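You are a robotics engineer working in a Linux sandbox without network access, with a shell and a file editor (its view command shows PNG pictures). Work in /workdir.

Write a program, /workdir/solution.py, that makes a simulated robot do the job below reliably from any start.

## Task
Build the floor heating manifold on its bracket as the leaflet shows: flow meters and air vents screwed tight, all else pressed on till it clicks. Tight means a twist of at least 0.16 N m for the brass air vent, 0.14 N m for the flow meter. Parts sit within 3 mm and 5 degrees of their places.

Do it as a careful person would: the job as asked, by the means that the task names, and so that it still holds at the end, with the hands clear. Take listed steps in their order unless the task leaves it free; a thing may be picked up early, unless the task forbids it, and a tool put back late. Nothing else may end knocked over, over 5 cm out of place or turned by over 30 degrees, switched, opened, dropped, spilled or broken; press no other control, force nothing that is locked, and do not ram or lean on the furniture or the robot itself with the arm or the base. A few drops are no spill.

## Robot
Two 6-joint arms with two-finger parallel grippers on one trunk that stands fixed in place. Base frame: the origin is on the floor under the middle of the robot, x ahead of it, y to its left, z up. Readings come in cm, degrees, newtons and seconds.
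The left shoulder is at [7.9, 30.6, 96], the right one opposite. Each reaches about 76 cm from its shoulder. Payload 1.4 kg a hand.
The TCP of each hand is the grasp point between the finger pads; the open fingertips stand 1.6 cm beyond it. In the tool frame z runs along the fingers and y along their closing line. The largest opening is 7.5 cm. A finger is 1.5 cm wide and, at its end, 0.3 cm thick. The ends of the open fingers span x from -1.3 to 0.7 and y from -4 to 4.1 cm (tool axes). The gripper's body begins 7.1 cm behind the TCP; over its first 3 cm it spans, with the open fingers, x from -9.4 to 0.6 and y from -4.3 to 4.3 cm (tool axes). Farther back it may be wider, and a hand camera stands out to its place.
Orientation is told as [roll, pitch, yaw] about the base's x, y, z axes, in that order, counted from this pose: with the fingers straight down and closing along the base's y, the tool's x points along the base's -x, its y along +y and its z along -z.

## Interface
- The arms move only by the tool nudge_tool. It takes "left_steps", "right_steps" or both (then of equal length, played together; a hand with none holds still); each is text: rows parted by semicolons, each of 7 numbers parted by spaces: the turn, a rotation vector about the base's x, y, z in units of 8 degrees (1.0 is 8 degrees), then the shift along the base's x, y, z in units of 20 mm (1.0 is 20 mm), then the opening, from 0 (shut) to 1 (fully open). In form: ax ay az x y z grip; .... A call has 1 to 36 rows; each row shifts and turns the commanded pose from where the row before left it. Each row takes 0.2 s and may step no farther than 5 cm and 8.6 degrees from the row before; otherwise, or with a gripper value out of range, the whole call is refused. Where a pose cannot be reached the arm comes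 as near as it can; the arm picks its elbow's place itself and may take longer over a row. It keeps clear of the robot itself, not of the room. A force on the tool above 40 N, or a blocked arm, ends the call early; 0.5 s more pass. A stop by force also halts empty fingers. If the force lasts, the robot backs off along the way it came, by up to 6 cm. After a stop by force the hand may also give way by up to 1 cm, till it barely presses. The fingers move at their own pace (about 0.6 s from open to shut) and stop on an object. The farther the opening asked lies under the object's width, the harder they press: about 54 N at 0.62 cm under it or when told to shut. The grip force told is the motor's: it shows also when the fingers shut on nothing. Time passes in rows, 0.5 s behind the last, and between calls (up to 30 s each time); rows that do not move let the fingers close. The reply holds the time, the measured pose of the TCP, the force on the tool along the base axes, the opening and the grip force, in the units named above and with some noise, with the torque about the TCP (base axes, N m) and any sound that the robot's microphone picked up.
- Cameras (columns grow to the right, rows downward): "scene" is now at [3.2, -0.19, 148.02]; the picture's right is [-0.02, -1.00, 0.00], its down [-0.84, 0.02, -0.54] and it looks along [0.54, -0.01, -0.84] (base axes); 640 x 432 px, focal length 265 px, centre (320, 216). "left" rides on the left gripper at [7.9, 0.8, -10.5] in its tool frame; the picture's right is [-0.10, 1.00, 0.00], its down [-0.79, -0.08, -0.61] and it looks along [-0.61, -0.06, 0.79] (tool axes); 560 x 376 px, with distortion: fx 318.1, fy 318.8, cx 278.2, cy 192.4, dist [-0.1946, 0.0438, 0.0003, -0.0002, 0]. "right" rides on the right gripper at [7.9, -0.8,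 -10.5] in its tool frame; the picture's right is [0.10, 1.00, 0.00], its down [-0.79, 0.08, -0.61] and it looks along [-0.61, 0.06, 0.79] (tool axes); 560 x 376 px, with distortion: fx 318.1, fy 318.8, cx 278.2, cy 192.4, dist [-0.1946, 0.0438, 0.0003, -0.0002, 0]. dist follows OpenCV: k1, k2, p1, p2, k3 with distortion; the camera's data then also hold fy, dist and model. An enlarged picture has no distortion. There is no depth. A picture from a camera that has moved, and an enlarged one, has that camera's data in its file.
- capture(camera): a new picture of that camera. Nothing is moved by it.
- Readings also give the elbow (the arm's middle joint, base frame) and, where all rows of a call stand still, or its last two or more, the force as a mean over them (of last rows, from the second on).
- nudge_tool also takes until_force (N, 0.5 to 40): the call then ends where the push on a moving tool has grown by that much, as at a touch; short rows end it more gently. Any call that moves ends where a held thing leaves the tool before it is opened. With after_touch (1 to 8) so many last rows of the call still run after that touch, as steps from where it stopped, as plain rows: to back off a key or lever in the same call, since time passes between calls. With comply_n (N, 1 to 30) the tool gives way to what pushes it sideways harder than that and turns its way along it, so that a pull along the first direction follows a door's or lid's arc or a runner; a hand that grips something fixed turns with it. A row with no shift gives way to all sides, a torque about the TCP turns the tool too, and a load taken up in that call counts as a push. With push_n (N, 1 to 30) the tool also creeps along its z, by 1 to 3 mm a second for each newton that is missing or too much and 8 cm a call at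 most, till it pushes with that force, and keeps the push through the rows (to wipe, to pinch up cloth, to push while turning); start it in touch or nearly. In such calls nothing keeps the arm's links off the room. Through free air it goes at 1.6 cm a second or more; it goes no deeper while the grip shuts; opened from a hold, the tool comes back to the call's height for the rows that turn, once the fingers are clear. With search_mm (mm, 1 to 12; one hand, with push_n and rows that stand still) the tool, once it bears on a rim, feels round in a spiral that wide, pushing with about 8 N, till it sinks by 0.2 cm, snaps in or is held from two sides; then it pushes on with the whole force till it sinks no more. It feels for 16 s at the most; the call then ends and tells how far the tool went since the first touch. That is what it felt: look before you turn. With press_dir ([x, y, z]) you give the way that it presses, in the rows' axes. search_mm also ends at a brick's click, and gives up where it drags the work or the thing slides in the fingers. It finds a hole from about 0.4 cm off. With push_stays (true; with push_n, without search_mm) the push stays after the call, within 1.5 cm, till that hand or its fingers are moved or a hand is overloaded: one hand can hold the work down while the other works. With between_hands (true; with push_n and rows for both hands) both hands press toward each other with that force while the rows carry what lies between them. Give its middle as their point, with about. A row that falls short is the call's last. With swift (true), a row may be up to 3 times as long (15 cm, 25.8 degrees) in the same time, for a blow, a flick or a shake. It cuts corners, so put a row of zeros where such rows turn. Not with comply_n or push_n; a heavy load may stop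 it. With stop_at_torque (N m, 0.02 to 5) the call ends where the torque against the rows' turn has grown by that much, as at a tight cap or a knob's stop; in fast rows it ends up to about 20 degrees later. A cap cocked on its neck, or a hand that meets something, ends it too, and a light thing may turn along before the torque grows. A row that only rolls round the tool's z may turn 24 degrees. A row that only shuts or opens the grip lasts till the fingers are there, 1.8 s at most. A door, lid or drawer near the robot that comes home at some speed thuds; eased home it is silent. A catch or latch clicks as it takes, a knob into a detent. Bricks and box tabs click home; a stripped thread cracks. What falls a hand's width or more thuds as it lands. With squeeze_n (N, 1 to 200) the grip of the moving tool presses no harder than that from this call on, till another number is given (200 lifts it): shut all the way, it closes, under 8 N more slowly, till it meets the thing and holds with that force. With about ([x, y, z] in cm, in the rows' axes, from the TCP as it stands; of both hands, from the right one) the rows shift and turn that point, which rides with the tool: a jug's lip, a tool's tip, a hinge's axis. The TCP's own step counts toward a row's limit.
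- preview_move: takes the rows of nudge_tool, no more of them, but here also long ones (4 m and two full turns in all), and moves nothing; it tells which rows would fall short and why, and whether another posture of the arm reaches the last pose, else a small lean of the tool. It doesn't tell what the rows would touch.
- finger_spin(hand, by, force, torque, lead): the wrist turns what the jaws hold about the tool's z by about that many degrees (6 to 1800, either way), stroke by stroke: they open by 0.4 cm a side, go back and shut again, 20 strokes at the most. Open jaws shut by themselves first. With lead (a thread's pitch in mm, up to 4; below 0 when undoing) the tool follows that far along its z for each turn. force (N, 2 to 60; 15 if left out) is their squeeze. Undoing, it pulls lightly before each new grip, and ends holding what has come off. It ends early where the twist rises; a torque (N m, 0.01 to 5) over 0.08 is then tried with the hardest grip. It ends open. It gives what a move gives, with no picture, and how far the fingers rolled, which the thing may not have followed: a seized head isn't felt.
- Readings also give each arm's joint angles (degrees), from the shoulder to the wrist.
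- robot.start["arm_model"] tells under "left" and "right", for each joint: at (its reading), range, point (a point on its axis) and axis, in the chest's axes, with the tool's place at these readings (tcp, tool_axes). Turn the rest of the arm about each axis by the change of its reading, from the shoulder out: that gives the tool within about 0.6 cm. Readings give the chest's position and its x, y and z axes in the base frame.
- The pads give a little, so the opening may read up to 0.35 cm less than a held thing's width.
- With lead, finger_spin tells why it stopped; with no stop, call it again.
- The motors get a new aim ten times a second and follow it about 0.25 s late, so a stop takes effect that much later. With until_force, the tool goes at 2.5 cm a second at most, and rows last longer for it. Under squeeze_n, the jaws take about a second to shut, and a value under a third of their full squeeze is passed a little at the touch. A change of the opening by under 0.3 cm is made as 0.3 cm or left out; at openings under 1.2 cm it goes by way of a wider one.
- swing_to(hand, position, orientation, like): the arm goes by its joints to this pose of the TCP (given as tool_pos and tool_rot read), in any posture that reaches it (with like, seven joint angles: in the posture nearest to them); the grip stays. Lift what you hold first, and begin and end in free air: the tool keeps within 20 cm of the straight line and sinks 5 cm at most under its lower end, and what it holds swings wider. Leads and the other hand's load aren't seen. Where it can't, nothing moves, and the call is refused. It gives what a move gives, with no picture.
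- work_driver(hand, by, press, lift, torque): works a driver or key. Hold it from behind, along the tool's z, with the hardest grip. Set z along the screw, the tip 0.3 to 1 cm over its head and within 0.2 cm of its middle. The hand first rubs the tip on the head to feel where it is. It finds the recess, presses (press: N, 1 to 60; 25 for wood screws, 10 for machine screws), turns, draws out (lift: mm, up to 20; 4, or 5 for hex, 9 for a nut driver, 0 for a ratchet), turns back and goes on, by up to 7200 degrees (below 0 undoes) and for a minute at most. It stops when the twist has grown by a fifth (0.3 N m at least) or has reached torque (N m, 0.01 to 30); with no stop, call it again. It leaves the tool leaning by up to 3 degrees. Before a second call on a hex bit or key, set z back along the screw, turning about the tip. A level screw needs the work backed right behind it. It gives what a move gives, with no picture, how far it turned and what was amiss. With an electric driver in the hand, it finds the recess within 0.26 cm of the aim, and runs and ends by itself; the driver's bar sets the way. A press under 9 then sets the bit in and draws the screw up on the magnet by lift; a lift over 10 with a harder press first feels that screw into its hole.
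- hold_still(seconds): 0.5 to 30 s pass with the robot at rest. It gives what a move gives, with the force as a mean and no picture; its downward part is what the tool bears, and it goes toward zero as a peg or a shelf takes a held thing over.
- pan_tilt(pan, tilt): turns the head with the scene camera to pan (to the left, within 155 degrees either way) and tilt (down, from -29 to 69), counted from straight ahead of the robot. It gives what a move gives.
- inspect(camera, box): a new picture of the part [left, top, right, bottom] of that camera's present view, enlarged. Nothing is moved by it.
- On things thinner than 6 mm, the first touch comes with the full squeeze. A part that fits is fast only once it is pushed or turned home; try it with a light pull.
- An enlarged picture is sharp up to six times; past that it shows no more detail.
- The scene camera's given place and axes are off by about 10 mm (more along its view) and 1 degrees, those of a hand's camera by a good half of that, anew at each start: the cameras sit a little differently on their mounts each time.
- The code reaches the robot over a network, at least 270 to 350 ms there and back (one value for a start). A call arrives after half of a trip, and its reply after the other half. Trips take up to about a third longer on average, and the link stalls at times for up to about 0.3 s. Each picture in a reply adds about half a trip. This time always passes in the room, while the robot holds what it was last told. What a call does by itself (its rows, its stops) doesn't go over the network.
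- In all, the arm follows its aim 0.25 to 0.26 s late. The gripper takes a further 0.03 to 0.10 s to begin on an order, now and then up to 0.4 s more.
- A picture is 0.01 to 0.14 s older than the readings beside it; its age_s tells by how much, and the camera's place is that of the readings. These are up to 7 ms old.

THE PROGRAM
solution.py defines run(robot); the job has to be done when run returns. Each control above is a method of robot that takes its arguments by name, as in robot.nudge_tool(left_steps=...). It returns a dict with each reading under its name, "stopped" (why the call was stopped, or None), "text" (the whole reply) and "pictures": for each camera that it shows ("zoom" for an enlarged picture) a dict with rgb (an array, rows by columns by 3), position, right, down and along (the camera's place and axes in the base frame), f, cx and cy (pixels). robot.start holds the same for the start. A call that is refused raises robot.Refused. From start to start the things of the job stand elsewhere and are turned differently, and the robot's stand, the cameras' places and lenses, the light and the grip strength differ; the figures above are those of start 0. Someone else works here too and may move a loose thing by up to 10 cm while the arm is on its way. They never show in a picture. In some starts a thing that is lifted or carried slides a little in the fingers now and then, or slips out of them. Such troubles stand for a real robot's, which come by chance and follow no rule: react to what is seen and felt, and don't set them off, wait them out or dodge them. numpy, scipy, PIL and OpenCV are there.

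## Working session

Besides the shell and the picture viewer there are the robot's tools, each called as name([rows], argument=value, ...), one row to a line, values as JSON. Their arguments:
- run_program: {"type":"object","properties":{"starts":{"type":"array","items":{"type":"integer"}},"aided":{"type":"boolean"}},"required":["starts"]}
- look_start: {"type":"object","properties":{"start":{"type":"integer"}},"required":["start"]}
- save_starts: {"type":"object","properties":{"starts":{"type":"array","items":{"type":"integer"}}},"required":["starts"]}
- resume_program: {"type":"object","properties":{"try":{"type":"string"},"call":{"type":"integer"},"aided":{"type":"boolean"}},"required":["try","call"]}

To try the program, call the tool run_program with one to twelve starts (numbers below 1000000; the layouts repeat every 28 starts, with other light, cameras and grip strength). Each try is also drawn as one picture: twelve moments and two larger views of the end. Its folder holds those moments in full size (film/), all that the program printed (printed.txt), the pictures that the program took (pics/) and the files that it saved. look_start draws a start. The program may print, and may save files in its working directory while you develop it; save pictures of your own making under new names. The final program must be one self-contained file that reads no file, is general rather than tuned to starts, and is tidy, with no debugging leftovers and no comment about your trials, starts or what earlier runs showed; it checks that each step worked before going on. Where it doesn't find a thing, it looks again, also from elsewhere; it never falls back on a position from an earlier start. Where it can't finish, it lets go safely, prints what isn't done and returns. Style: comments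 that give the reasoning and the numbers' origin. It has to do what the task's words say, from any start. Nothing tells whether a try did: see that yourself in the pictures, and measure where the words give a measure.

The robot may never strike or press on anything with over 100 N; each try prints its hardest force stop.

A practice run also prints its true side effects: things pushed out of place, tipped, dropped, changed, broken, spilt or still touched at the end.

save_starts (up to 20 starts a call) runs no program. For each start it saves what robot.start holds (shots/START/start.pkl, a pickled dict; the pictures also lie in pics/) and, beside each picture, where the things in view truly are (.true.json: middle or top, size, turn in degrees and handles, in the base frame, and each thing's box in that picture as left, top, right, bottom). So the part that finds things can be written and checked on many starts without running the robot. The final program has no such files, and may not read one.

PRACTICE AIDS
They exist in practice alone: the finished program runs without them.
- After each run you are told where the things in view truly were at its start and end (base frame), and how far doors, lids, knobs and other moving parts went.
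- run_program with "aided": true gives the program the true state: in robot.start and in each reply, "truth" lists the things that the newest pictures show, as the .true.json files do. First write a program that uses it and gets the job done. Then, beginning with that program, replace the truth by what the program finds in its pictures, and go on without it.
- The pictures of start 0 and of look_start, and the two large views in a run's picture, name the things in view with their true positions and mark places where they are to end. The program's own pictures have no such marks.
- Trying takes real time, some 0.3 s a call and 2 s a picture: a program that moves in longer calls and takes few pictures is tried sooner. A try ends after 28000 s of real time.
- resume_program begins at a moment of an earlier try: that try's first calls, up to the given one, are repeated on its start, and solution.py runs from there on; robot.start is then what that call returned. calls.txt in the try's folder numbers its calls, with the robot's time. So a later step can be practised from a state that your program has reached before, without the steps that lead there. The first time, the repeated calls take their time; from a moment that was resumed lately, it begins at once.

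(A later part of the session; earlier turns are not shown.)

```bash
cd /workdir; cat src/50_cell.py src/55_survey.py
```

```text
# ---------------------------------------------------------------- the robot at its table

TABLE_TOP = Thing('table', flat([55, 0, TABLE]))
PARKED = {'left': pose([28, 44, 100], attitude(30, 10)), 'right': pose([25, -48, 100], attitude(-40, 10))}


class Cell:
    """The arms and the known things: what the hands' cameras tell of them, and moves that keep clear."""

    def __init__(self, robot):
        self.robot, self.things = robot, []
        self.arms = {side: Arm(robot, side) for side in ('left', 'right')}

    def note(self, *words):
        pass

    def named(self, name, fixed=False):
        return [thing for thing in self.things if thing.name == name and thing.fixed == fixed]

    def obstacles(self, *but):
        return [TABLE_TOP] + [thing for thing in self.things if thing not in but]

    # ---- the hands' cameras

    def covers(self, arm, T, but, width=None):
        """All that may hide a thing from the camera of a hand at T."""
        to_camera = inv(T @ arm.mount)
        covers = [(finger_shape(width or arm.width()), inv(arm.mount), 0.1)]
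        if arm.held and arm.held is not but:
            covers.append((arm.held.shape, inv(arm.mount) @ arm.hold, 0.1))
        return covers + [(thing.shape, to_camera @ thing.pose, 0.0 if thing.fixed else 0.1)
                         for thing in self.things if thing not in (but, arm.held)]

    def see_hand(self, arm, view, q, give=0.0):
        """The hand's true pose by the fixed things in its picture, and its covariance; None if they don't show.
        give is how far (cm) contact may have bent the arm."""
        T, sigma = arm.pose_at(q), np.hypot(1.5 * arm.doubt(q), give * np.array([1, 1, 1, 3, 3, 3]))
        sights = [Sight(view, thing.shape, lambda x, P=thing.pose: inv(nudged(T, x) @ arm.mount) @ P,
                        lambda x, thing=thing: self.covers(arm, nudged(T, x), thing))
                  for thing in self.things if thing.fixed and thing is not arm.held]
        fit = Fit(sights, sigma)
        self.note('  hand', fit.support, fit.count, fit.x)
        return (nudged(T, fit.x), fit.cov) if fit.support > 0.38 and fit.count > 60 else None

    def locate_hand(self, arm, view, q):
        """Learns the pose of a hand in free air."""
        seen = self.see_hand(arm, view, q)
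        if seen:
            arm.learn(q, seen[0], 4 * seen[1] + np.diag([0.02, 0.02, 0.02, 0.05, 0.05, 0.05]) ** 2)

    def locate_thing(self, arm, view, q, thing, play):
        """Learns where a loose thing is, up to play off its noted place. If its height is known, that tells the hand's."""
        if not thing.level:
            self.locate_hand(arm, view, q)
        T, middle, free = arm.pose_at(q), thing.middle(), 0.01 if thing.level else min(play, 0.5)
        fit = Fit([Sight(view, thing.shape, lambda x: inv(nudged(T, x[:6]) @ arm.mount) @ nudged(thing.pose, x[6:], middle),
                         self.covers(arm, T, thing))],
                  np.r_[1.5 * arm.doubt(q), play, play, free, 10 * free, 10 * free, 3 * play if thing.shape.large() else 10 * free])
        self.note('  thing', thing.name, fit.support, fit.count, fit.x)
        if fit.support < 0.45 or fit.count < 20:
            return False
        if thing.level:
            arm.learn(q, nudged(T, fit.x[:6]), 4 * fit.cov[:6, :6] + np.diag([0.05, 0.05, 0.03, 0.2, 0.2, 0.2]) ** 2)
        fitted = nudged(thing.pose, fit.x[6:], middle)
        seen = arm.pose_at(q) @ inv(nudged(T, fit.x[:6])) @ fitted
        thing.pose = pose(seen[:3, 3], fitted[:3, :3]) if thing.level else seen
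        return True

    def check_hold(self, arm, view, q):
        """The fingers hide a part's flanks, so its pose in them is measured anew only where it has plainly slid."""
        hold = arm.hold
        sights = [Sight(view, arm.held.shape, lambda x: inv(arm.mount) @ nudged(hold, x, TOE),
                        self.covers(arm, arm.pose_at(q), arm.held))]
        stays = Fit(sights, [0.02, 0.02, 0.02, 0.2, 0.2, 0.2], search=False)
        slid = Fit(sights, [0.2, 0.05, 0.2, 1, 3, 1])
        if max(stays.support, slid.support) < 0.45:
            slid = Fit(sights, [0.5, 0.05, 0.5, 2, 10, 2])
        moved = slid.support > max(stays.support + 0.05, 0.45)
        self.note('  held', stays.support, slid.support, 'SLID' if moved else '', slid.x)
        arm.hold = nudged(hold, slid.x if moved else stays.x * [0, 1, 0, 1, 0, 1], TOE)

    def calibrate_mount(self, arm):
        """The fingers show where the camera truly sits on the hand."""
        fit = Fit([Sight(arm.first_view, finger_shape(arm.width()), lambda x: nudged(inv(arm.mount), x))], [0.5] * 3 + [0.6] * 3)
        arm.mount = inv(nudged(inv(arm.mount), fit.x))
        self.note('mount', fit.support, fit.x)

    def calibrate(self, arm, bracket):
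        """Three looks at the bracket in differing postures tell most of the arm's errors."""
        side = 1 if arm.side == 'left' else -1
        for x, y, z, azimuth, tilt in ((-8, 10, 17, 30, 35), (-3, 9, 16, 65, 52), (2, 2, 17, 5, 55)):
            self.travel(arm, bracket @ pose([x, side * y, z], attitude(-side * azimuth, tilt)))
            self.locate_hand(arm, *arm.look())

    # ---- moves that keep clear

    def clearance(self, arm, T, but=None):
        """How far the hand at T and what it holds stay from everything else."""
        points = list(hand_points(arm, arm.opening if arm.held is None else arm.width()))
        if arm.held:
            points.append(carry(arm.hold, arm.held.shape.hull()))
        return room(carry(T, np.vstack(points)), self.obstacles(arm.held, but))

    def standoff(self, arm, T, but=None):
        """A pose some 5 cm from T with a clear way to it: back along the fingers, or as much steeper as is needed."""
        def free(share):
            way = share * UP - (1 - share) * T[:3, 2]
            poses = [pose(length * unit(way)) @ T for length in (2.5, 4, 5.5)]
            return min(ease(arm, poses[-1]) / 2, 1.2, *(self.clearance(arm, P, but) for P in poses)), poses[-1]

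        return max(map(free, (0, 0.25, 0.5, 0.75)), key=lambda option: option[0])[1]

    def raised(self, arm, T, height):
        """T at this height at least, drawn back toward the shoulder as far as reach demands."""
        back = unit(np.r_[arm.chain.points[0, :2] - T[:2, 3], 0])
        for pull in range(12):
            higher = pose(pull * back + max(height - T[2, 3], 0) * UP) @ T
            if ease(arm, higher) > 0:
                return higher
        return T

    def route(self, arm, goal):
        """Joint angles for rows to the goal that rise on the way as far as is needed to pass 2 cm clear of everything."""
        start, end = arm.pose_at(arm.goal), arm.within_reach(goal)
        margin = min(2.0, self.clearance(arm, start) - 0.1, self.clearance(arm, goal) - 0.1)
        for height in min(start[2, 3], goal[2, 3]) + np.array([0, 3, 6, 9, 12, 16, 20]):
            stops = [arm.goal] + [arm.within_reach(self.raised(arm, T, height)) for T in (start, goal) if T[2, 3] < height] + [end]
            legs = list(zip(stops, stops[1:]))
            if all(self.clearance(arm, arm.pose_at(q)) > margin for a, b in legs for q in arm.swing(b, 1.5, a)):
                break
        return [q for a, b in legs for q in arm.swing(b, 2.5 if arm.held else 4.0, a)]

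    def travel(self, arm, goal, rest=3):
        arm.move(self.route(arm, goal), rest)

    def park(self, arm):
        if norm(gap(arm.pose_at(arm.goal), PARKED[arm.side])[:3]) > 5:
            self.travel(arm, PARKED[arm.side], rest=0)

    def make_way_for(self, arm):
        for other in self.arms.values():
            if other is not arm:
                self.park(other)


# ---------------------------------------------------------------- finding what is on the table

# For each kind of thing, their number, and how high its origin stands above the table as delivered: on the bars'
# rest, or sunk in the drilled block. The plainest to see come first.
KIT = {'blue bar': (1, 2.6), 'red bar': (1, 2.6), 'block': (1, 0), 'blue thermometer': (1, 0.2), 'red thermometer': (1, 0.2),
       'valve head': (3, 0), 'air vent': (2, 1.4), 'collar': (3, 0), 'flow meter': (3, 1.4)}
SURE, LIKELY, FAINT = 0.5, 0.38, 0.2            # merits: things in plain view have 0.5 to 0.9, chance fits up to 0.45
ZONES = ((52, 24, TABLE), (52, -5, TABLE), (52, -34, TABLE))    # the middles of three pictures that cover the table


class Surveyor(Cell):
    """Finds things with the head's camera, and makes sure of the doubtful ones with a hand's."""

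    def head_shot(self, point, width):
        """An enlarged picture round a point, about so many cm wide there."""
        box = self.scene.box_round(carry(inv(self.head), point), width)
        return Shot(View(self.robot.inspect(camera='scene', box=box)['pictures']['zoom']), self.head, self.cast)

    def find_bracket(self):
        """The bracket on the level table is the datum: the head camera's pose is corrected to agree with it."""
        shape = SHAPES['bracket']
        rests = [centred(shape, rot([0, 0, yaw]), (TABLE + shape.heart()[2]) * UP) for yaw in range(-40, 41, 4)]
        for pan, y in ((-5, 0), (-5, 25), (-5, -25), (15, 30), (-25, -30)):
            self.robot.pan_tilt(pan=pan, tilt=55)
            self.scene = View(self.robot.capture(camera='scene')['pictures']['scene'])
            self.head, self.cast = self.scene.read, self.scene.rgb.reshape(-1, 3).mean(0)      # a room is grey on the whole
            shot = self.head_shot([55, y, TABLE], 62)
            found = shot.best(shape, shot.sweep(shape, rests), 3, [0.6, 0.6, 0.6, 0.5, 0.5, 3])
            self.note('bracket', [f[0] for f in found])
            if found and found[0][0] > LIKELY:
                break
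        else:
            raise Trouble('the bracket is not in sight')
        _, seen = self.head_shot(shape.middle(found[0][1]), 40).judge(shape, found[0][1], [1, 1, 1, 0.7, 0.7, 1])
        bracket = Thing('bracket', flat([*seen[:2, 3], TABLE], yaw_of(seen)))
        bracket.fixed = True
        self.head = bracket.pose @ inv(seen) @ self.head
        self.things, self.first_shots = [bracket], None
        return bracket.pose

    def occupant(self, name, seat, heights):
        """The part that stands in this seat at one of these heights, or None."""
        shape = SHAPES[name]
        shot = self.head_shot(shape.middle(seat), 44 if shape.large() else 22)
        shot.explain([thing for thing in self.things if thing.fixed], masked=False)
        merit, T = max((shot.judge(shape, lifted(seat, height), [0.15, 0.15, 0.3, 3, 3, 1]) for height in heights),
                       key=lambda found: found[0])
        self.note('occupant', name, merit, gap(T, seat))
        return Thing(name, T) if merit > LIKELY else None

    def missing(self, name):
        return KIT[name][0] - sum(thing.name == name for thing in self.things)

    def candidates(self, shots, name, rests, sigma):
        """Where things of this kind may be that are not known yet, as (merit, name, pose, shot), the best first."""
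        shape, count = SHAPES[name], 2 * self.missing(name) + 4
        found = [(merit, name, T, shot) for shot in shots
                 for merit, T in shot.explain(self.things).best(shape, shot.sweep(shape, rests), count, sigma)]
        return sorted(found, key=lambda candidate: -candidate[0])

    def vacant(self, thing):
        """Whether no known thing is where this one seems to be. Parts may stand in the slabs or seem to."""
        others = [other for other in self.things if thing.shape.slab or not other.shape.slab]
        points = carry(thing.pose, thing.shape.hull() / 2) if thing.shape.slab else thing.middle()[None]
        return room(points, others) > 0.3

    def find_upright(self, shots, name, level):
        """Adds the things of a kind that plainly stand as they were delivered."""
        shape = SHAPES[name]
        yaws = range(-45, 46, 3) if shape.slab else range(30, 151, 3) if shape.large() else [0]
        rests = [centred(shape, rot([0, 0, yaw]), (TABLE + KIT[name][1] + shape.heart()[2]) * UP) for yaw in yaws]
        for merit, _, T, _ in self.candidates(shots, name, rests, [0.3, 0.3, 0.05, 0.3, 0.3, 2]):
            thing = Thing(name, flat([*T[:2, 3], TABLE + KIT[name][1]], yaw_of(T)), level)
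            if merit > (SURE if shape.large() else LIKELY) and self.missing(name) and self.vacant(thing):
                self.things.append(thing)
                self.note('found', name, merit, T[:2, 3], yaw_of(T))

    def go_to_see(self, thing):
        """Takes a hand to where its camera sees the most of a thing. Gives that arm, or None if there is no such place."""
        views = []
        for arm, turn, tilt, distance in product(self.arms.values(), range(-50, 51, 25), (5, 20, 35), (10, 14, 19)):
            ahead = thing.middle() - arm.chain.points[0]
            R = attitude(np.degrees(np.arctan2(ahead[1], ahead[0])) + turn, tilt)
            T = pose(thing.middle() - distance * R @ arm.mount[:3, 2], R)
            if ease(arm, T) > 5 and room(carry(T, np.vstack(hand_points(arm, OPENING))), self.obstacles()) > 2.5:
                covers = self.covers(arm, T, thing, OPENING)
                seen = Trace(arm.first_view, thing.shape, inv(T @ arm.mount) @ thing.pose, covers).votes.sum()
                views.append((seen * (1 - 0.002 * abs(turn)), arm, T))
        _, arm, T = max(views, key=lambda view: view[0], default=(0, None, None))
        if arm:
            self.make_way_for(arm)
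            arm.opening = OPENING
            self.travel(arm, T)
        return arm

    def hand_shot(self, thing):
        """A shot of a thing from close by, with the camera's colours matched to the head's on the bare table."""
        arm = self.go_to_see(thing)
        if arm is None:
            return None
        view, q = arm.look()
        self.locate_hand(arm, view, q)
        camera = arm.pose_at(q) @ arm.mount
        shot = Shot(view, camera, self.cast, [Thing('fingers', arm.pose_at(q), shape=finger_shape(arm.width()))])
        table = shot.explain(self.things).colour_at(self.bare)
        if table is not None:
            shot.colours = colour_maps(view, self.cast * table / self.green)
        return shot

    def examine(self, far, name, T):
        """One picture tells neither how far off a part is nor which way it points: a hand's adds that, or refutes it."""
        shape = SHAPES[name]
        near = self.hand_shot(Thing(name, T))
        if near is None:
            return
        heart, ticks = carry(T, shape.heart()), np.arange(-3, 4) * 0.3
        sideways = lattice(ticks, ticks)
        along = np.arange(-4, 4.1, 0.35)[:, None] * unit(heart - far.camera[:3, 3])
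        along = (lattice(ticks[1:-1], ticks[1:-1])[:, None] + along).reshape(-1, 3)
        guesses = []
        for R in attitudes(shape):
            for first, P in far.guesses(shape, [centred(shape, R, heart)], sideways):
                guesses += [(first * second, Q) for second, Q in near.guesses(shape, [P], along)]
        found = [(merit * far.judge(shape, P, [0.3, 0.3, 0, 1, 1, 1])[0], merit, P)
                 for merit, P in near.best(shape, guesses, 8, [0.3, 0.3, 0.6, 6, 6, 6], alike=6)]
        both, merit, T = max(found, key=lambda fit: fit[0], default=(0, 0, T))
        self.note('examined', name, both, merit, shape.middle(T), lean_of(T), [(round(f[0], 2), round(lean_of(f[2]))) for f in found])
        thing = Thing(name, T if shape.large() else spun(T))
        if merit > LIKELY - 0.05 and self.vacant(thing):
            # It must rest on something: what is left of a gap or an overlap is the cameras' error.
            over = room(carry(T, shape.hull()), [other for other in self.obstacles() if other.shape.slab])
            thing.pose = lifted(thing.pose, -over * (abs(over) < 0.6))
            self.things.append(thing)

    def search(self, shots):
        """Looks for the missing parts in these shots, however they lie, and examines the likeliest places."""
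        found, tried = [], []
        for name in filter(self.missing, KIT):
            shape = SHAPES[name]
            rests = [centred(shape, R, (TABLE + (5 if shape.large() else 2.5)) * UP) for R in attitudes(shape)]
            found += [] if shape.slab else self.candidates(shots, name, rests, [0.3, 0.3, 0.3, 6, 6, 6])
        for _, name, T, shot in sorted(found, key=lambda candidate: -candidate[0]):
            places = [place for kind, place in tried if kind == name]
            if self.missing(name) and len(places) < 3 + self.missing(name) and all(
                    norm(SHAPES[name].middle(T) - place) > 2.5 for place in places):
                merit, T = shot.explain(self.things).judge(SHAPES[name], T, [0.1, 0.1, 0, 1, 1, 1])
                self.note('candidate', name, merit, SHAPES[name].middle(T), lean_of(T))
                if merit > FAINT:
                    tried.append((name, SHAPES[name].middle(T)))
                    self.examine(shot, name, T)

    def survey(self, wanted=None):
        """Drops the loose things that are no longer seen where they were, and finds all that are missing. If that
        leaves no part of the wanted kind, the hands look over the table too."""
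        for arm in self.arms.values():
            self.park(arm)
        shots, first = [self.head_shot(zone, 58) for zone in ZONES], self.first_shots is None
        for thing in [thing for thing in self.things if thing.name in KIT and not (thing.fixed or thing.caught)]:
            shot = max(shots, key=lambda shot: shot.margin(thing.middle()))
            shot.explain([other for other in self.things if other is not thing], masked=False)
            merit, T = shot.judge(thing.shape, thing.pose, [0.25, 0.25, 0, 1, 1, 1])
            if merit < (SURE if thing.shape.large() else LIKELY):
                self.things.remove(thing)
                self.note('gone', thing.name, merit, thing.pose[:2, 3])
            elif thing.level:
                thing.pose = flat([*T[:2, 3], thing.pose[2, 3]], yaw_of(T))
        for name in filter(self.missing, KIT):
            if first or SHAPES[name].large():
                self.find_upright(shots, name, level=first or SHAPES[name].slab)
        bars = self.named('blue bar') + self.named('red bar')
        if first and len(bars) == 2:            # their rest lies under them, for the most part hidden
            self.things.append(Thing('rest', flat([*(bars[0].pose + bars[1].pose)[:2, 3] / 2, TABLE], yaw_of(bars[0].pose))))
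        spots = lattice(*map(np.arange, *REACH)) + TABLE * UP
        bare = np.max([shot.explain(self.things).bare(spots) for shot in shots], axis=0) > 0.5
        self.bare, self.leeway = spots[bare], cKDTree(spots[~bare]).query(spots[bare])[0]
        self.green = shots[1].colour_at(self.bare)
        for shot, earlier in zip(shots, self.first_shots or ()):
            shot.discount(earlier)
        self.search(shots)
        self.first_shots = self.first_shots or [shot.explain(self.things) for shot in shots]
        for zone in ZONES:
            if wanted and not self.named(wanted):
                self.search(list(filter(None, [self.hand_shot(Thing(wanted, pose(zone) @ pose([5, 0, 3])))])))
```

```bash
cd /workdir; cat src/60_fitter.py
```

```text
# ---------------------------------------------------------------- taking a part and bringing it to its place

# Heights of a part's foot over its seat: from clear up it is free of everything, at rim it stands if it misses its
# hole, below throat it is surely in, and at loose it lies before it is pressed or screwed home. Then its weight in N.
Fitting = namedtuple('Fitting', 'clear rim throat loose weight', defaults=[0.0])
FITTINGS = {
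    'blue bar': Fitting(2.2, 2.2, 1.55, 0.2, 5.5),
    'red bar': Fitting(2.2, 2.2, 1.55, 0.2, 5.5),
    'flow meter': Fitting(0.8, 0.8, 0.63, 0.53),
    'air vent': Fitting(0.8, 0.8, 0.63, 0.53),
    'collar': Fitting(5.2, 3.8, 3.25, 0.0),
    'valve head': Fitting(1.15, 1.15, 0.75, 0.3),
    'blue thermometer': Fitting(2.0, 2.0, 1.55, 0.4),
    'red thermometer': Fitting(2.0, 2.0, 1.55, 0.4),
}
# The grips to turn the threaded parts by: deep enough for the pads not to roll off when they slip.
THREADED = {'flow meter': [Grip(1.0, 0.55, 2.54, 28)], 'air vent': [Grip(2.1, 0.8, 3.24, 27), Grip(3.0, 0.8, 3.24, 27)]}
THREAD = 1080                                   # degrees from loose to home
TIGHT = 0.22                                    # N m: a good third more than is asked for the vents
WRIST_TORQUE = 4.0                              # N m; much more, and the wrist lags so far that it counts as blocked

Plan = namedtuple('Plan', 'merit arm thing grip tilt take_azimuth set_azimuth end_azimuth')
Stroke = namedtuple('Stroke', 'merit arm grip tilt first last')


def sweep_from(comfort, start):
    """The azimuth up to which the hand can turn clockwise from AZIMUTHS[start], by 120 degrees at most."""
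    end = start
    while end > max(0, start - 16) and comfort[end - 1] > 0.2:
        end -= 1
    return AZIMUTHS[end]


def regripped(place, plan):
    """The place, spun about the part's axis by as much as the plan turns the part."""
    return place @ flat([0, 0, 0], plan.set_azimuth - plan.take_azimuth)


class Fitter(Surveyor):
    """The skills that the job is made of."""

    def settings(self, arm, grip, things, seat):
        """The tilts at which this arm can set one of these like things into the seat, and their rows of comforts."""
        name = things[0].name
        sets = comforts(arm, seat, grip, FITTINGS[name].clear + 1.0, self.obstacles(*things) + [Thing(name, seat)]
                        + [thing for thing in things if not thing.stands_in(seat)])
        return TILTS[sets.any(1)], sets[sets.any(1)]

    def plans(self, arm, grip, things, seat):
        """The ways for this arm to bring one of these like things to the seat with this grip."""
        tilts, sets = self.settings(arm, grip, things, seat)
        for thing in sorted(things, key=lambda thing: norm(thing.pose[:3, 3] - arm.chain.points[0])) if len(tilts) else ():
            takes, puts = comforts(arm, thing.pose, grip, 2.5, self.obstacles(), tilts), sets
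            one_heading = thing.shape.large() or thing.stands_in(seat)
            if one_heading:
                takes = puts = np.minimum(takes, sets)
            # Among equals, take the middle of what is possible; to start a thread, leave room to turn.
            takes, puts = (c + 0.2 * cv2.GaussianBlur(c, (0, 0), 1.5) * (c > 0) for c in (takes, puts))
            plans = []
            for tilt, take, put, comfort in zip(tilts, takes, puts, sets):
                ends = np.array([sweep_from(comfort, k) for k in range(len(AZIMUTHS))])
                put = put * (0.4 + 0.6 * np.minimum((AZIMUTHS - ends) / 75, 1) if thing.name in THREADED else 1)
                if take.any() and put.any():
                    plans.append(Plan(min(take.max(), put.max()) - 0.004 * abs(tilt - 40), arm, thing, grip, tilt,
                                      AZIMUTHS[(put if one_heading else take).argmax()], AZIMUTHS[put.argmax()],
                                      ends[put.argmax()]))
            yield from sorted(plans, key=lambda plan: -plan.merit)[:1]

    def plan(self, things, seat):
        """The first way that is comfortable, or else the best one; None if there is none."""
        best = None
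        for arm in sorted(self.arms.values(), key=lambda arm: norm(things[0].pose[:3, 3] - arm.chain.points[0])):
            for plan in (plan for grip in GRIPS[things[0].name] for plan in self.plans(arm, grip, things, seat)):
                if plan.merit > 0.8:
                    return plan
                if not best or plan.merit > best.merit:
                    best = plan
        return best

    def settle(self, arm, goal, point, within=0.15):
        """Goes straight to the goal; each move scatters by a millimetre, so it tries till this point is near enough."""
        for _ in range(4):
            arm.move(arm.straight(goal, 0.8))
            miss = carry(arm.here(), point) - carry(goal, point)
            if max(norm(miss[:2]), abs(miss[2])) < within:
                break

    def grasp(self, arm, thing, grip):
        arm.hand(0, grip.squeeze)
        self.note('  width', arm.width())
        if not -0.5 < arm.width() - grip.width < 0.25:
            raise Trouble('the fingers shut to %.1f cm on the %s' % (arm.width(), thing.name))

    def find_again(self, arm, view, q, thing, play):
        if not (self.locate_thing(arm, view, q, thing, play) or self.locate_thing(arm, view, q, thing, 3 * play)):
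            raise Trouble('the %s is not where it was' % thing.name)

    def take(self, plan):
        """Closes in on a part in three steps, with a look at each, and grips it."""
        self.note('plan', plan.merit, plan.arm.side, plan.thing.name, plan.thing.pose[:2, 3], lean_of(plan.thing.pose), plan.grip[:3], *plan[4:])
        arm, thing, grip = plan.arm, plan.thing, plan.grip

        def at():
            return grip_pose(thing.pose, grip, plan.take_azimuth, plan.tilt)

        self.make_way_for(arm)
        arm.opening, arm.squeeze = opening_for(grip.width), 200
        self.travel(arm, self.standoff(arm, at(), thing))
        self.find_again(arm, *arm.look(), thing, 0.4)
        arm.move(arm.straight(lifted(at(), 1.0), 1.5), rest=3)
        self.find_again(arm, *arm.look(), thing, 0.2)
        for _ in range(3):
            self.settle(arm, at(), TOE)
            view, q = arm.look(thing)
            self.find_again(arm, view, q, thing, 0.2)
            miss = carry(arm.pose_at(q), TOE) - carry(at(), TOE)
            if norm(miss[:2]) < 0.25 and abs(miss[2]) < 0.17:
                break
        hold = inv(arm.pose_at(q)) @ thing.pose
        self.grasp(arm, thing, grip)
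        hold[1, 3] -= carry(hold @ grip.frame, grip.height * UP)[1]         # the fingers have centred it
        arm.held, arm.hold, thing.level = thing, hold, False

    def lift(self, arm):
        arm.load = FITTINGS[arm.held.name].weight
        arm.move(arm.toward(lifted(arm.here(), 2.5), 1.0), rest=0)

    def align(self, arm, seat, height):
        """Brings the held part over its seat, and looks till both the part and the hand are where they should be."""
        for _ in range(4):
            self.settle(arm, lifted(seat, height) @ inv(arm.hold), arm.hold[:3, 3])
            view, q = arm.look()
            self.check_hold(arm, view, q)
            self.locate_hand(arm, view, q)
            off = gap(arm.here() @ arm.hold, lifted(seat, height))
            self.note('  off', off)
            if norm(off[:2]) < 0.15 and abs(off[2]) < 0.3 and norm(off[3:5]) < 1.2:
                break

    def lower(self, arm, seat, height):
        arm.follow(arm.straight(lifted(seat, height) @ inv(arm.hold), 0.4))

    def gauge(self, arm, seat):
        """How far the held part is off its seat, while it touches there."""
        view, q = arm.look()
        self.check_hold(arm, view, q)
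        seen = self.see_hand(arm, view, q, give=0.2)
        off = gap((seen[0] if seen else arm.here()) @ arm.hold, seat)
        self.note('  gauge', off, 'by joints', gap(arm.here() @ arm.hold, seat)[:3], arm.force())
        return off

    def felt(self, arm, seat):
        """The seat moved sideways to where the joints feel the part in its hole: aimed there, nothing jams."""
        return pose(np.r_[gap(arm.here() @ arm.hold, seat)[:2], 0]) @ seat

    def sink(self, arm, seat, aim):
        """Lowers the held part into its hole, aiming so far beside it. If it bears on the rim, it is led round a
        spiral. Gives the seat as felt, or None if it did not go in."""
        fitting = FITTINGS[arm.held.name]
        aimed = pose(aim) @ lifted(seat, fitting.throat - 0.1)
        self.lower(arm, aimed, 0)
        for radii in ([], 0.1 + 0.017 * np.arange(30)):
            spots = [rot([0, 0, 36 * k]) @ [radius, 0, 0] for k, radius in enumerate(radii)] + [np.zeros(3)]
            arm.follow([arm.within_reach(pose(spot) @ aimed @ inv(arm.hold)) for spot in spots], push=(0, 0, -2))
            off = self.gauge(arm, seat)
            if off[2] < fitting.throat and norm(off[:2]) < 0.45:
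                for height in (fitting.loose + 0.6, fitting.loose - 0.1)[fitting.throat < fitting.loose + 0.8:]:
                    self.lower(arm, self.felt(arm, seat), height)
                return self.felt(arm, seat)

    def enter(self, arm, seat):
        """Brings the held part into its hole from above. The camera is least sure of its distance, so after a miss
        the part is lifted and aimed a little nearer or farther."""
        for shift in (0, -0.15, 0.15, -0.3, 0.3, 0):
            aim = shift * unit(arm.pose_at(arm.goal)[:3, 2] * [1, 1, 0])
            self.align(arm, pose(aim) @ seat, FITTINGS[arm.held.name].rim + 0.45)
            felt = self.sink(arm, seat, aim)
            if felt is not None:
                return felt
        raise Trouble('the %s does not go in' % arm.held.name)

    def holds(self, arm, seat, height):
        """Whether the part stays down when the hand rises by 7 mm, which pulls with about 5 N."""
        self.lower(arm, seat, height + 0.7)
        stays = self.gauge(arm, seat)[2] < height + 0.25
        if stays:
            self.lower(arm, seat, height)
        return stays

    def start_thread(self, arm, seat, felt, angle):
        """Turns the part that lies in its hole while pushing lightly, till its thread has caught."""
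        loose = FITTINGS[arm.held.name].loose
        for _ in range(3):
            turned = [felt @ flat([0, 0, loose - 0.1], a) for a in np.arange(0, angle - 1, -7.5)]
            arm.follow([arm.within_reach(T @ inv(arm.hold)) for T in turned], push=(0, 0, -4))
            if self.holds(arm, felt @ flat([0, 0, 0], angle), loose):
                arm.held.caught = True
                return
            arm.move([arm.within_reach(lifted(T, 0.9) @ inv(arm.hold)) for T in turned[::-1]])
            felt = self.enter(arm, seat)
        raise Trouble('the thread of the %s does not catch' % arm.held.name)

    def push_for(self, arm, down):
        """A push with this downward part, leant along the fingers as far as the weak wrist needs."""
        lever = arm.chain.forward(arm.goal)[:3, 2] * 0.21       # from the wrist's pitch joint to the fingertips, m
        ahead = max(0.0, (down * norm(lever[:2]) - WRIST_TORQUE) / -lever[2])
        return np.r_[ahead * unit(lever[:2]), -down]

    def press(self, arm, seat):
        """Pushes the held part harder and harder till it clicks, but stays under the robot's force stop of 40 N.
        It is wriggled meanwhile, so that neither it nor the joints stick."""
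        arm.load, home = 0.0, lifted(seat, FITTINGS[arm.held.name].loose - 0.1)
        twist = 0 if arm.held.shape.large() else 3.5
        wriggle = [arm.within_reach(nudged(home, np.r_[0, 0, 0, turn]) @ inv(arm.hold)) for turn in
                   ((1, 0, twist), (0, 1, 0), (-1, 0, -twist), (0, -1, 0), (0, 0, 0))]
        for force in range(0, 50, 5):
            arm.follow(wriggle if force > 5 else wriggle[-1:], push=self.push_for(arm, force), rest=1)
            self.note('  push', force, gap(arm.here() @ arm.hold, seat)[:3], arm.force(), arm.heard)
            if arm.clicked() or norm(arm.force()) > 32:
                break
        arm.follow(wriggle[-1:])
        if not (arm.clicked() or self.holds(arm, seat, 0.0)):
            self.lower(arm, home, 0)
            raise Trouble('the %s does not click' % arm.held.name)
        arm.held.caught = True

    def release(self, arm, opening):
        thing, arm.held, arm.load = arm.held, None, 0.0
        arm.hand(opening)
        arm.move(arm.toward(lifted(arm.pose_at(arm.goal), 0.8), 1.0), rest=0)
        arm.move(arm.toward(self.standoff(arm, arm.pose_at(arm.goal), thing)), rest=3)

    def put(self, arm, T):
        """Sets the held part down at pose T, where it need not enter anything, and lets go."""
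        thing = arm.held
        self.lift(arm)
        self.travel(arm, lifted(T, 2.5) @ inv(arm.hold))
        self.align(arm, T, 1.2)
        self.lower(arm, T, -0.1)
        thing.pose = T if thing.shape.large() else spun(T)
        self.release(arm, opening_for(arm.width()))
        self.find_again(arm, *arm.look(), thing, 0.6)

    def in_place(self, arm, thing):
        """Whether this hand's camera sees a thing at the bracket at its noted pose."""
        view, q = arm.look()
        self.locate_hand(arm, view, q)
        T = arm.pose_at(q)
        _, fit = refit(view, T @ arm.mount, thing.shape, thing.pose, [0.1, 0.1, 0.3, 0.5, 0.5, 0], self.covers(arm, T, thing))
        self.note('  inspect', thing.name, fit.support, fit.count, fit.x)
        return fit.support > 0.4 and norm(fit.x[:3]) < 0.4

    def inspect(self, arm, thing):
        """Makes sure of a mounted part: from where the hand has let go of it, or else from elsewhere."""
        if not (arm and self.in_place(arm, thing)):
            arm = self.go_to_see(thing)
            if not (arm and self.in_place(arm, thing)):
                thing.caught = False
                raise Trouble('the %s is not in its place' % thing.name)

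    # ---- threads: the wrist cannot roll about an upright axis this far out, so the whole hand swings round the part

    def arc(self, arm, foot, grip, tilt, first, last):
        return [arm.within_reach(grip_pose(foot, grip, azimuth, tilt))
                for azimuth in np.linspace(first, last, int(abs(last - first) / 8) + 2)[1:]]

    def best_stroke(self, thing, foot, handy):
        """The grip that allows the widest swing; the arm that is already there counts a little more."""
        strokes = []
        for arm, grip in product(self.arms.values(), THREADED[thing.name]):
            for tilt, comfort in zip(TILTS, comforts(arm, foot, grip, 0.8, self.obstacles(), looking=False)):
                for k in np.flatnonzero(comfort > 0.2):
                    last = sweep_from(comfort, k)
                    least = comfort[(AZIMUTHS >= last) & (AZIMUTHS <= AZIMUTHS[k])].min()
                    merit = (AZIMUTHS[k] - last) * (1 + least) * (1.2 if arm is handy else 1) - 0.3 * abs(tilt - 45)
                    strokes.append(Stroke(merit, arm, grip, tilt, AZIMUTHS[k], last))
        stroke = max(strokes, key=lambda stroke: stroke.merit, default=None)
        if not stroke or stroke.first - stroke.last < 20:
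            raise Trouble('no hand can turn the %s' % thing.name)
        return stroke

    def turn(self, thing, foot, stroke, last, **options):
        """Grips a part, swings round it to the azimuth last and lets go. Gives the azimuth reached, and whether
        the twist stopped the swing."""
        _, arm, grip, tilt, first, _ = stroke
        self.settle(arm, grip_pose(foot, grip, first, tilt), TOE, 0.25)
        self.grasp(arm, thing, grip)
        stopped = False
        try:
            arm.follow(self.arc(arm, foot, grip, tilt, first, last), **options)
        except Trouble as trouble:
            if 'torque' not in str(trouble):
                raise
            stopped = True
        reached = np.degrees(np.arctan2(*(inv(foot) @ arm.here())[1::-1, 2]))
        self.note('  turned', first - reached, stopped, arm.twist(foot[:3, 3]), arm.width())
        arm.hand(opening_for(grip.width))
        return reached, stopped

    def screw(self, thing, seat, handy):
        """Turns a started thread home, till two strokes running are stopped by the twist. Gives the arm that did it."""
        foot = lifted(seat, FITTINGS[thing.name].loose / 2)
        _, arm, grip, tilt, first, last = stroke = self.best_stroke(thing, foot, handy)
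        self.note('  stroke', arm.side, grip[0], tilt, first, last)
        self.make_way_for(arm)
        arm.opening = opening_for(grip.width)
        middle = (first + last) / 2
        self.travel(arm, self.standoff(arm, grip_pose(foot, grip, middle, tilt), thing))
        self.locate_hand(arm, *arm.look())
        arm.move(arm.straight(grip_pose(lifted(foot, 0.8), grip, middle, tilt), 1.5))
        self.locate_hand(arm, *arm.look())
        arm.move(self.arc(arm, lifted(foot, 0.8), grip, tilt, middle, first))
        self.locate_hand(arm, *arm.look())
        turned, stops = 0, 0
        while stops < 2:
            if turned > 1.5 * THREAD:
                raise Trouble('the %s does not get tight' % thing.name)
            reached, stopped = self.turn(thing, foot, stroke, last, stop_at_torque=TIGHT)
            turned, stops = turned + max(first - reached, 20), stops + 1 if stopped else 0
            arm.move(self.arc(arm, foot, grip, tilt, reached, first), rest=0)
        # A stop lets the hand recoil, which may ease the thread. So the last stroke is a plain one: its squeeze
        # lets the pads slip at about 0.35 N m, twice what is asked and still gentle.
        reached, _ = self.turn(thing, foot, stroke, max(last, first - 35))
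        arm.move(self.arc(arm, foot, grip, tilt, reached, middle), rest=0)
        self.release(arm, opening_for(grip.width))
        return arm
```

```bash
cd /workdir; cat src/70_job.py; cat devx.py; cat tmp/exp_full.py tmp/exp_inject.py; cat mk.sh sm.sh sec.sh
```

```text
# ---------------------------------------------------------------- the job

TRIES = 8                                       # for each step


def steps(bracket):
    """The leaflet's steps in their order, as (part, its place in words, its seat)."""
    blue, red = (bracket @ pose(RAILS[colour]) for colour in ('blue', 'red'))
    ports = list(zip(('left', 'middle', 'right'), PORTS))
    bars = (('red', red), ('blue', blue))
    return ([('blue bar', 'front rail', blue), ('red bar', 'rear rail', red)]
            + [('flow meter', word + ' socket', red @ pose([0, y, BODY + 0.1])) for word, y in ports]
            + [('air vent', word + ' bar', bar @ pose([0, VENT_PORT, BODY + 0.1])) for word, bar in bars]
            + [('collar', word + ' meter', red @ pose([0, y, BODY + 1.3])) for word, y in ports]
            + [('valve head', word + ' boss', blue @ pose([0, y, BODY + 0.45])) for word, y in ports]
            + [(word + ' thermometer', word + ' bar', bar @ pose([0, POCKET, BODY + 0.1])) for word, bar in bars])


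class Job(Fitter):
    """Builds the manifold step by step; a step that goes wrong is tried again from a fresh look at the table."""

    def prepare(self):
        for arm in self.arms.values():
            self.calibrate_mount(arm)
            self.park(arm)
        bracket = self.find_bracket()
        self.steps = steps(bracket)
        for arm in self.arms.values():
            self.make_way_for(arm)
            self.calibrate(arm, bracket)
        self.survey()

    def bring(self, plan, seat):
        """Takes a part and sets it loosely into this place. Gives the seat, turned the way the part is held: as
        seen and as felt."""
        arm, thing, fitting = plan.arm, plan.thing, FITTINGS[plan.thing.name]
        self.take(plan)
        turned, arm.heard = regripped(seat, plan), ''
        if thing.stands_in(seat) and (thing.pose - seat)[2, 3] < fitting.throat:
            felt = self.felt(arm, turned)
        else:
            self.lift(arm)
            self.travel(arm, lifted(turned, fitting.clear + 1.2) @ inv(arm.hold))
            if fitting.clear > fitting.rim + 0.2:
                self.align(arm, turned, fitting.clear + 0.5)
            felt = self.enter(arm, turned)
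        thing.pose = lifted(seat, fitting.loose)
        return turned, felt

    def stopovers(self, name, seat):
        """Free holes in which such a part can stand while it changes hands."""
        kin = [other for other in FITTINGS if FITTINGS[other] == FITTINGS[name] and not SHAPES[name].large()]
        return [place for part, _, place in self.steps if part in kin and place is not seat
                and all(norm(thing.pose[:3, 3] - place[:3, 3]) > 1 for thing in self.things)]

    def relay(self, name, seat, least):
        """Where one arm cannot well reach both a part and its seat, the part is first put within the other's reach."""
        legs = []
        for place in self.stopovers(name, seat):
            first = self.plan(self.named(name), place)
            second = first and self.plan([Thing(name, lifted(place, FITTINGS[name].loose))], seat)
            if second and min(first.merit, second.merit) > least:
                legs.append((min(first.merit, second.merit), first, place))
        if legs:
            _, first, place = max(legs, key=lambda leg: leg[0])
            self.bring(first, place)
            self.release(first.arm, opening_for(first.grip.width))
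        return bool(legs)

    def lays(self, thing, seat):
        """Poses in which the part would rest well within the bare table near the robot, the most promising first,
        each with how well it could be brought from there to its seat."""
        spots = {np.argmax(np.minimum(self.leeway, 6) - 0.25 * np.linalg.norm(self.bare - [41, y, TABLE], axis=1))
                 for y in range(-36, 37, 12)}
        ways = [(arm, grip, *self.settings(arm, grip, [thing], seat)) for arm in self.arms.values() for grip in GRIPS[thing.name]]
        others, lays = self.obstacles(thing), []
        for spot, lean, heading in product(self.bare[list(spots)], FALLEN[thing.name][1], range(0, 360, 30)):
            T = flat(spot, heading) @ pose(R=rot([0, lean, 0])) @ pose(-thing.shape.middle())
            T = lifted(T, TABLE - carry(T, thing.shape.hull())[:, 2].min())
            if room(carry(T, thing.shape.hull()), others[1:]) > 1.5:
                onward = [np.minimum(comforts(arm, T, grip, 2.5, others, tilts, [0])[:, 0], sets.max(1)).max()
                          for arm, grip, tilts, sets in ways if len(tilts)]
                lays.append((max(onward, default=0), T))
        return sorted(lays, key=lambda lay: -lay[0])

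    def turning(self, thing, seat):
        """The best way to pick up a fallen part and lay it down anew, as (plan, its new pose); None if there is none."""
        picks, best, tilts = [], None, np.arange(-180, 180, 5)
        for arm, grip in product(self.arms.values(), FALLEN[thing.name][0]):
            # Across its axis a part can be gripped from all round, from end to end only in one way.
            around = np.arange(-180, 180, 15) if lean_of(grip.frame) < 1 else np.zeros(1, int)
            takes = comforts(arm, thing.pose, grip, 2.5, self.obstacles(), tilts, around)
            picks += [(arm, grip, around, tilts[takes.any(1)], takes[takes.any(1)])] if takes.any() else []
        for onward, T in self.lays(thing, seat) if picks else ():
            if best and best[0].merit > 0.8 * (0.15 + onward):
                break
            for arm, grip, around, tilts, takes in picks:
                level = around[around % 180 == 0]               # with the closing line level
                puts = comforts(arm, T, grip, 2.5, self.obstacles(thing), tilts, level, looking=False)
                both = np.minimum(takes.max(1), puts.max(1))
                k = both.argmax()
                if both[k] * (0.15 + onward) > (best[0].merit if best else 0):
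                    best = Plan(both[k] * (0.15 + onward), arm, thing, grip, tilts[k], around[takes[k].argmax()],
                                level[puts[k].argmax()], None), T
        return best

    def turn_over(self, things, seat):
        """The hand must come at a part in the same way when it takes it and when it sets it. If the part lies so
        that this cannot be, it is laid down in a better way."""
        for thing in things:
            turning = thing.name in FALLEN and self.turning(thing, seat)
            if turning:
                self.take(turning[0])
                self.put(turning[0].arm, regripped(turning[1], turning[0]))
                return True
        return False

    def choose(self, name, seat):
        """The way to bring a part to this seat; one that stands there already comes first."""
        things = [thing for thing in self.named(name) if thing.stands_in(seat)] or self.named(name)
        if not things:
            raise Trouble('no %s is in sight' % name)
        plan = self.plan(things, seat)
        for _ in range(3):
            if plan and (plan.merit > 0.15 or things[0].stands_in(seat)):
                break
            if not (self.relay(name, seat, plan.merit + 0.1 if plan else -1)
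                    or self.turn_over([thing for thing in things if not (plan and thing.level)], seat)):
                break
            plan = self.plan(things, seat)
        if not plan:
            raise Trouble('no hand can bring the %s to its place' % name)
        return plan

    def mount(self, name, seat):
        arm, thing = None, next((thing for thing in self.named(name) if thing.caught and thing.stands_in(seat)), None)
        if not thing:
            plan = self.choose(name, seat)
            arm, thing = plan.arm, plan.thing
            turned, felt = self.bring(plan, seat)
            if name in THREADED:
                self.start_thread(arm, turned, felt, plan.end_azimuth - plan.set_azimuth)
            else:
                self.press(arm, felt)
            self.release(arm, opening_for(plan.grip.width))
        if name in THREADED:
            arm = self.screw(thing, seat, arm)
        thing.pose = seat
        self.inspect(arm, thing)
        thing.fixed = True

    def free_hands(self):
        """Sets back what a hand still holds, unless it stands in its hole, and takes both hands clear."""
        for arm in self.arms.values():
            with suppress(Trouble):
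                if arm.held:
                    arm.hand(0, arm.squeeze)    # this tells if the fingers are empty
                    off = gap(arm.here() @ arm.hold, arm.held.pose)
                    if norm(off[:2]) > 1 or off[2] > 1:
                        self.put(arm, arm.held.pose)
            with suppress(Trouble):
                if arm.opening < 1 or self.clearance(arm, arm.here()) < 1:
                    self.release(arm, opening_for(arm.width()) if arm.opening < 1 else arm.opening)
            with suppress(Trouble):
                self.park(arm)

    def recover(self, name, seat):
        """After a mishap the part may be anywhere, also in its hole or a neighbouring one."""
        self.things = [thing for thing in self.things if thing.name != name or thing.fixed or thing.caught or thing.level]
        for place in [seat] + self.stopovers(name, seat):
            if self.missing(name) and not any(thing.stands_in(place) and thing.name == name for thing in self.things):
                thing = self.occupant(name, place, {0.0, FITTINGS[name].loose, FITTINGS[name].rim})
                self.things += [thing] if thing else []
        self.survey(wanted=name)

    def do_step(self, name, where, seat):
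        """Mounts one part, trying again after each mishap. Tells whether it is in its place."""
        for attempt in range(TRIES):
            try:
                if attempt:
                    self.recover(name, seat)
                self.mount(name, seat)
                return True
            except Trouble as trouble:
                print('%s, %s: %s' % (name, where, trouble))
                self.free_hands()
        return False

    def build(self):
        """Does the steps in their order, up to the first that cannot be done. Gives those that are left."""
        try:
            self.prepare()
        except Trouble as trouble:
            print(trouble)
            self.free_hands()
            return steps(np.eye(4))
        for done, step in enumerate(self.steps):
            if not self.do_step(*step):
                return self.steps[done:]
        self.free_hands()
        return []


def run(robot):
    left = Job(robot).build()
    print('Not done: ' + '; '.join('%s (%s)' % step[:2] for step in left) if left else 'The manifold is built.')
import pickle,time,os,sys,json
np.set_printoptions(precision=2,suppress=True,linewidth=200)
NAMES={'red flow bar':'red bar','blue return bar':'blue bar','flow meter':'flow meter','red locking collar':'collar','brass air vent':'air vent','white valve head':'valve head','red thermometer':'red thermometer','blue thermometer':'blue thermometer'}
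def said(t): return [l for l in t.split('\n') if l and not l.startswith(('left','right','chest','head','time','stops so'))]
class Proxy:
    def __init__(s,robot,n=0): s.rb=robot;s.n=n;s.start=robot.start;s.Refused=robot.Refused;s.truth=[];s.t=0
    def __getattr__(s,k):
        if k.startswith('__') or k=='rb': raise AttributeError(k)
        def f(**kw):
            s.n+=1;r=getattr(s.rb,k)(**kw)
            if 'truth' in r and k in('capture','inspect'): s.truth=r['truth']
            s.t=r.get('time',s.t)
            if k=='nudge_tool' and said(r['text']): print('   [%d] SAID'%s.n,said(r['text']))
            return r
        return f
    def __getstate__(s): return dict(n=s.n,t=s.t,truth=[])
LOG=open('log.txt','a',buffering=1) if os.path.basename(os.getcwd())!='workdir' or __name__!='lib' else None
_print=print
def print(*w,**k): _print(*w,**k,file=LOG)
def say(*w): print(*w);_print(*w)
def _note(self,*w): print('[%d %.0f]'%(self.robot.n,self.robot.t),*[round(float(x),2) if isinstance(x,(float,np.floating)) else x for x in w])
Cell.note=_note
def _ns():
    import types;m=types.ModuleType('devns');m.__dict__.update(globals());sys.modules['devns']=m
    for v in list(globals().values()):
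        if isinstance(v,type) and v.__module__ in('<run_path>','devns','__main__'): v.__module__='devns'
class _P(pickle.Pickler):
    def persistent_id(s,o):
        if isinstance(o,np.ndarray) and o.nbytes>100000:
            import hashlib;k='blob_%s.npy'%hashlib.md5(np.ascontiguousarray(o).tobytes()).hexdigest()[:12]
            if not os.path.exists(k): np.save(k,o.astype(np.float16) if o.dtype==np.float32 else o)
            return k
def save(c,tag):
    for s in getattr(c,'first_shots',None) or (): s.colours=s.grain=s.fresh=s.view.rgb=None
    _ns();_P(open('ck_%s.pkl'%tag,'wb')).dump(c);print('CHECKPOINT',tag,c.robot.n)
def restore(robot,path):
    _ns();u=pickle.Unpickler.__new__(_U);u.__init__(open('/workdir/runs/'+path,'rb'));u.dir=os.path.dirname('/workdir/runs/'+path)
    c=u.load();c.robot.__dict__.update(rb=robot,start=robot.start,Refused=robot.Refused);return c
class _U(pickle.Unpickler):
    def persistent_load(s,k):
        a=np.load(s.dir+'/'+k);return a.astype(np.float32) if a.dtype==np.float16 else a
def show(a,tag):
    r=a.reply;k=a.side;T=a.here()
    print('[%d %.0f]'%(a.robot.n,r['time']),tag,'err',gap(T,a.pose_at(a.goal)),'p',T[:3,3],'F',a.force(),r[k+'_torque'],r[k+'_gripper_width'],r[k+'_finger_force'])
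def truth(c,name,near=None):
    ts=[t for t in c.robot.truth if NAMES.get(t['name'])==name]
    if near is not None: ts=sorted(ts,key=lambda t:norm(np.array(t['centre'])-near))[:1]
    print('   TRUTH',name,*['%s yaw %s tilt %s z %s;'%(t['centre'],t['yaw'],t['tilt'],t['foot_top_z']) for t in ts])
def hzoom(c,arm,P,k=3):
    v=arm.robot.start['pictures'][arm.side] if 0 else None
    p=carry(inv(arm.here()@arm.mount),P);u,w=278+300*p[0]/p[2],192+300*p[1]/p[2];a,b=280/k,188/k
    u=np.clip(u,a,560-a);w=np.clip(w,b,376-b)
    return c.robot.inspect(camera=arm.side,box=[int(u-a),int(w-b),int(u+a),int(w+b)])
def up(T,h): return nudged(T,[0,0,h,0,0,0])
def err(a,goal,tag=''):
    T=a.here();print('[%d %.0f]'%(a.robot.n,a.reply['time']),tag,'off',gap(T,goal),'F',a.force(),a.reply[a.side+'_torque'],a.width(),'bias',a.bias)

LOOKS=[]
_see=Cell.see_hand
def _see_hand(self,arm,view,q,give=0.0):
    r=_see(self,arm,view,q,give)
    LOOKS.append(dict(call=self.robot.n,side=arm.side,q=q,way=arm.way.copy(),aim=arm.aim.copy(),trail=list(getattr(arm,'trail',[]))[-6:],load=arm.load,give=give,seen=r,T=arm.pose_at(q),mount=arm.mount,width=arm.width(),
        held=arm.held and (arm.held.name,arm.hold.copy()),force=arm.force(),things=[(t.name,t.pose.copy(),t.fixed) for t in self.things if t is not arm.held],truth=self.robot.truth))
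    return r
Cell.see_hand=_see_hand
_send=Arm.send
def _send2(self,aims,rest=0,**o):
    try: _send(self,aims,rest,**o)
    finally: self.trail=(getattr(self,'trail',[])+[self.joints()])[-8:]
Arm.send=_send2
def dump(): pickle.dump(LOOKS,open('looks.pkl','wb'))
def tr(c,name,near):
    ts=sorted([t for t in c.robot.truth if NAMES.get(t['name'])==name],key=lambda t:norm(np.array(t['centre'])-near))[:1]
    return ' '.join('%s t%s z%s'%(t['centre'][:2],t['tilt'],t['foot_top_z'][0]) for t in ts)
class Seq:
    def __init__(s,v): s.v=list(v)
    def __truediv__(s,o): return s.v.pop(0)/o
def emulate_drop(c,arm,goal,rng,tumble=None):
    """lets go early in the travel, the hand tipped a little so that the part tumbles"""
    path=c.route(arm,goal);k=min(int(rng.integers(3,9)),len(path)-2);path=path[:k+2]
    tumble=rng.choice([0,15,30,45]) if tumble is None else tumble
    if arm.held.shape.large(): tumble=min(tumble,15)
    ax=unit(np.r_[rng.normal(size=2),0])
    for sgn in (1,-1,0):
        try:
            p2=[arm.within_reach(nudged(lifted(arm.pose_at(q),1.0*abs(sgn)*min(i/k,1)),np.r_[0,0,0,sgn*tumble*ax*min(i/k,1)])) for i,q in enumerate(path)]
            if sgn==0 or all(c.clearance(arm,arm.pose_at(q))>0.3 for q in p2[1:]): break
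        except Trouble: pass
    w=min(arm.width()+2,7.5);name=arm.held.name
    aims=[q+arm.bias for q in p2]
    n=0;T=arm.chain.forward(arm.aim);ops=[]
    for i,a in enumerate(aims):
        st=gap(arm.chain.forward(a),T);T=arm.chain.forward(a);ops+=[0 if i<k-1 else w]*(int(max(norm(st[:3])/4.9,norm(st[3:])/8.5))+1)
    print('EMULATED DROP',name,'from',(arm.pose_at(p2[k])@arm.hold)[:3,3],'tumble',sgn*tumble)
    arm.opening=Seq(ops+[w]*9);arm.goal=p2[-1]
    try: arm.send(aims,rest=3)
    except Trouble as t: print('   (',t,')')
    arm.load=0.0;arm.opening=w
    arm.hand(0,arm.squeeze)
    raise Trouble('%s arm stopped: the held thing left the tool (emulated)'%arm.side)
def run(robot):
    try: go(robot)
    finally: dump()
_do=Job.do_step
def _do_step(self,name,where,seat):
    i=[k for k,s in enumerate(self.steps) if s[2] is seat][0]
    print('=== STEP',i,name,where);t0=self.robot.t
    ok=_do(self,name,where,seat)
    print('DONE' if ok else 'FAILED',i,name,'%.0f s'%(self.robot.t-t0),tr(self,name,seat[:3,3]))
    save(self,str(i));return ok
Job.do_step=_do_step
_prep=Job.prepare
def _prepare(self): _prep(self);save(self,'prep')
Job.prepare=_prepare
def go(robot):
    c=Job(Proxy(robot));left=c.build();say('LEFT',[s[:2] for s in left],'t',c.robot.t)
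RNG=[None];ARMED=[False]
_travel=Cell.travel
def _travel2(self,arm,goal,rest=3):
    if ARMED[0] and arm.held:
        ARMED[0]=False;emulate_drop(self,arm,goal,RNG[0],RNG[0].choice([0,15,30]))
    _travel(self,arm,goal,rest)
Cell.travel=_travel2
_survey=Surveyor.survey
def _survey2(self,wanted=None):
    _survey(self,wanted)
    if wanted:
        print('   TRUTH',wanted,[(t['centre'],t['tilt']) for t in self.robot.truth if NAMES.get(t['name'])==wanted],'KNOWN',[(t.middle(),round(lean_of(t.pose))) for t in self.named(wanted) if not t.level],'missing',[n for n in KIT if self.missing(n)])
Surveyor.survey=_survey2
def go(robot):
    c=Job(Proxy(robot));c.prepare();RNG[0]=rng=np.random.default_rng(int(abs(c.things[-1].pose[0,3])*1000))
    for i in (0,1,2,5,7,10,11,13,14):
        name=c.steps[i][0];ARMED[0]=i>1 or rng.random()<.5
        # the fallen one is to be used: hide its like
        spare=[t for t in c.named(name) if t.level][1:]
        kit=KIT[name];KIT[name]=(kit[0]-len(spare),kit[1])
        for t in spare: t.name='spare'
        ok=c.do_step(*c.steps[i])
        for t in spare: t.name=name
        KIT[name]=kit
        if not ok and i<2: break
        if not ok: KIT[name]=(kit[0]-1,kit[1])
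    say('END',c.robot.t)
#!/bin/bash
cd /workdir; cat src/[0-8]*.py devx.py exp.py > solution.py; python -m py_compile solution.py
#!/bin/bash
# sm.sh run  -> troubles and failed steps of all starts of a run
for d in /workdir/runs/$1_start*; do echo "## $(basename $d) $(grep -c ^DONE $d/log.txt) done"; grep -vE '^\[[0-9]+ [0-9]+\]|^CHECK|^DONE|PRESS|TRUTH|^=== |SAID \[.heard|torque grew|^ +\[[01]\., |^LEFT|SAID.*left the tool' $d/log.txt | uniq -c | sed -E 's/; the commanded pose is now the measured one//; s/^ +1 //' | cut -c1-${2:-170}; done
#!/bin/bash
# sec.sh run_folder step [n] [w] -> printed lines of one step
awk -v k="$2" '/^=== STEP/{p=($3==k)} p' /workdir/runs/$1/log.txt | grep -vE " found |^ +\[0\., [01]\., [01]\., 0\.\],$" | sed -E 's/Grip\(height=([0-9.]+).*/G\1/; s/  +/ /g; s/\[ /[/g' | cut -c1-${4:-140} | head -${3:-80}
```

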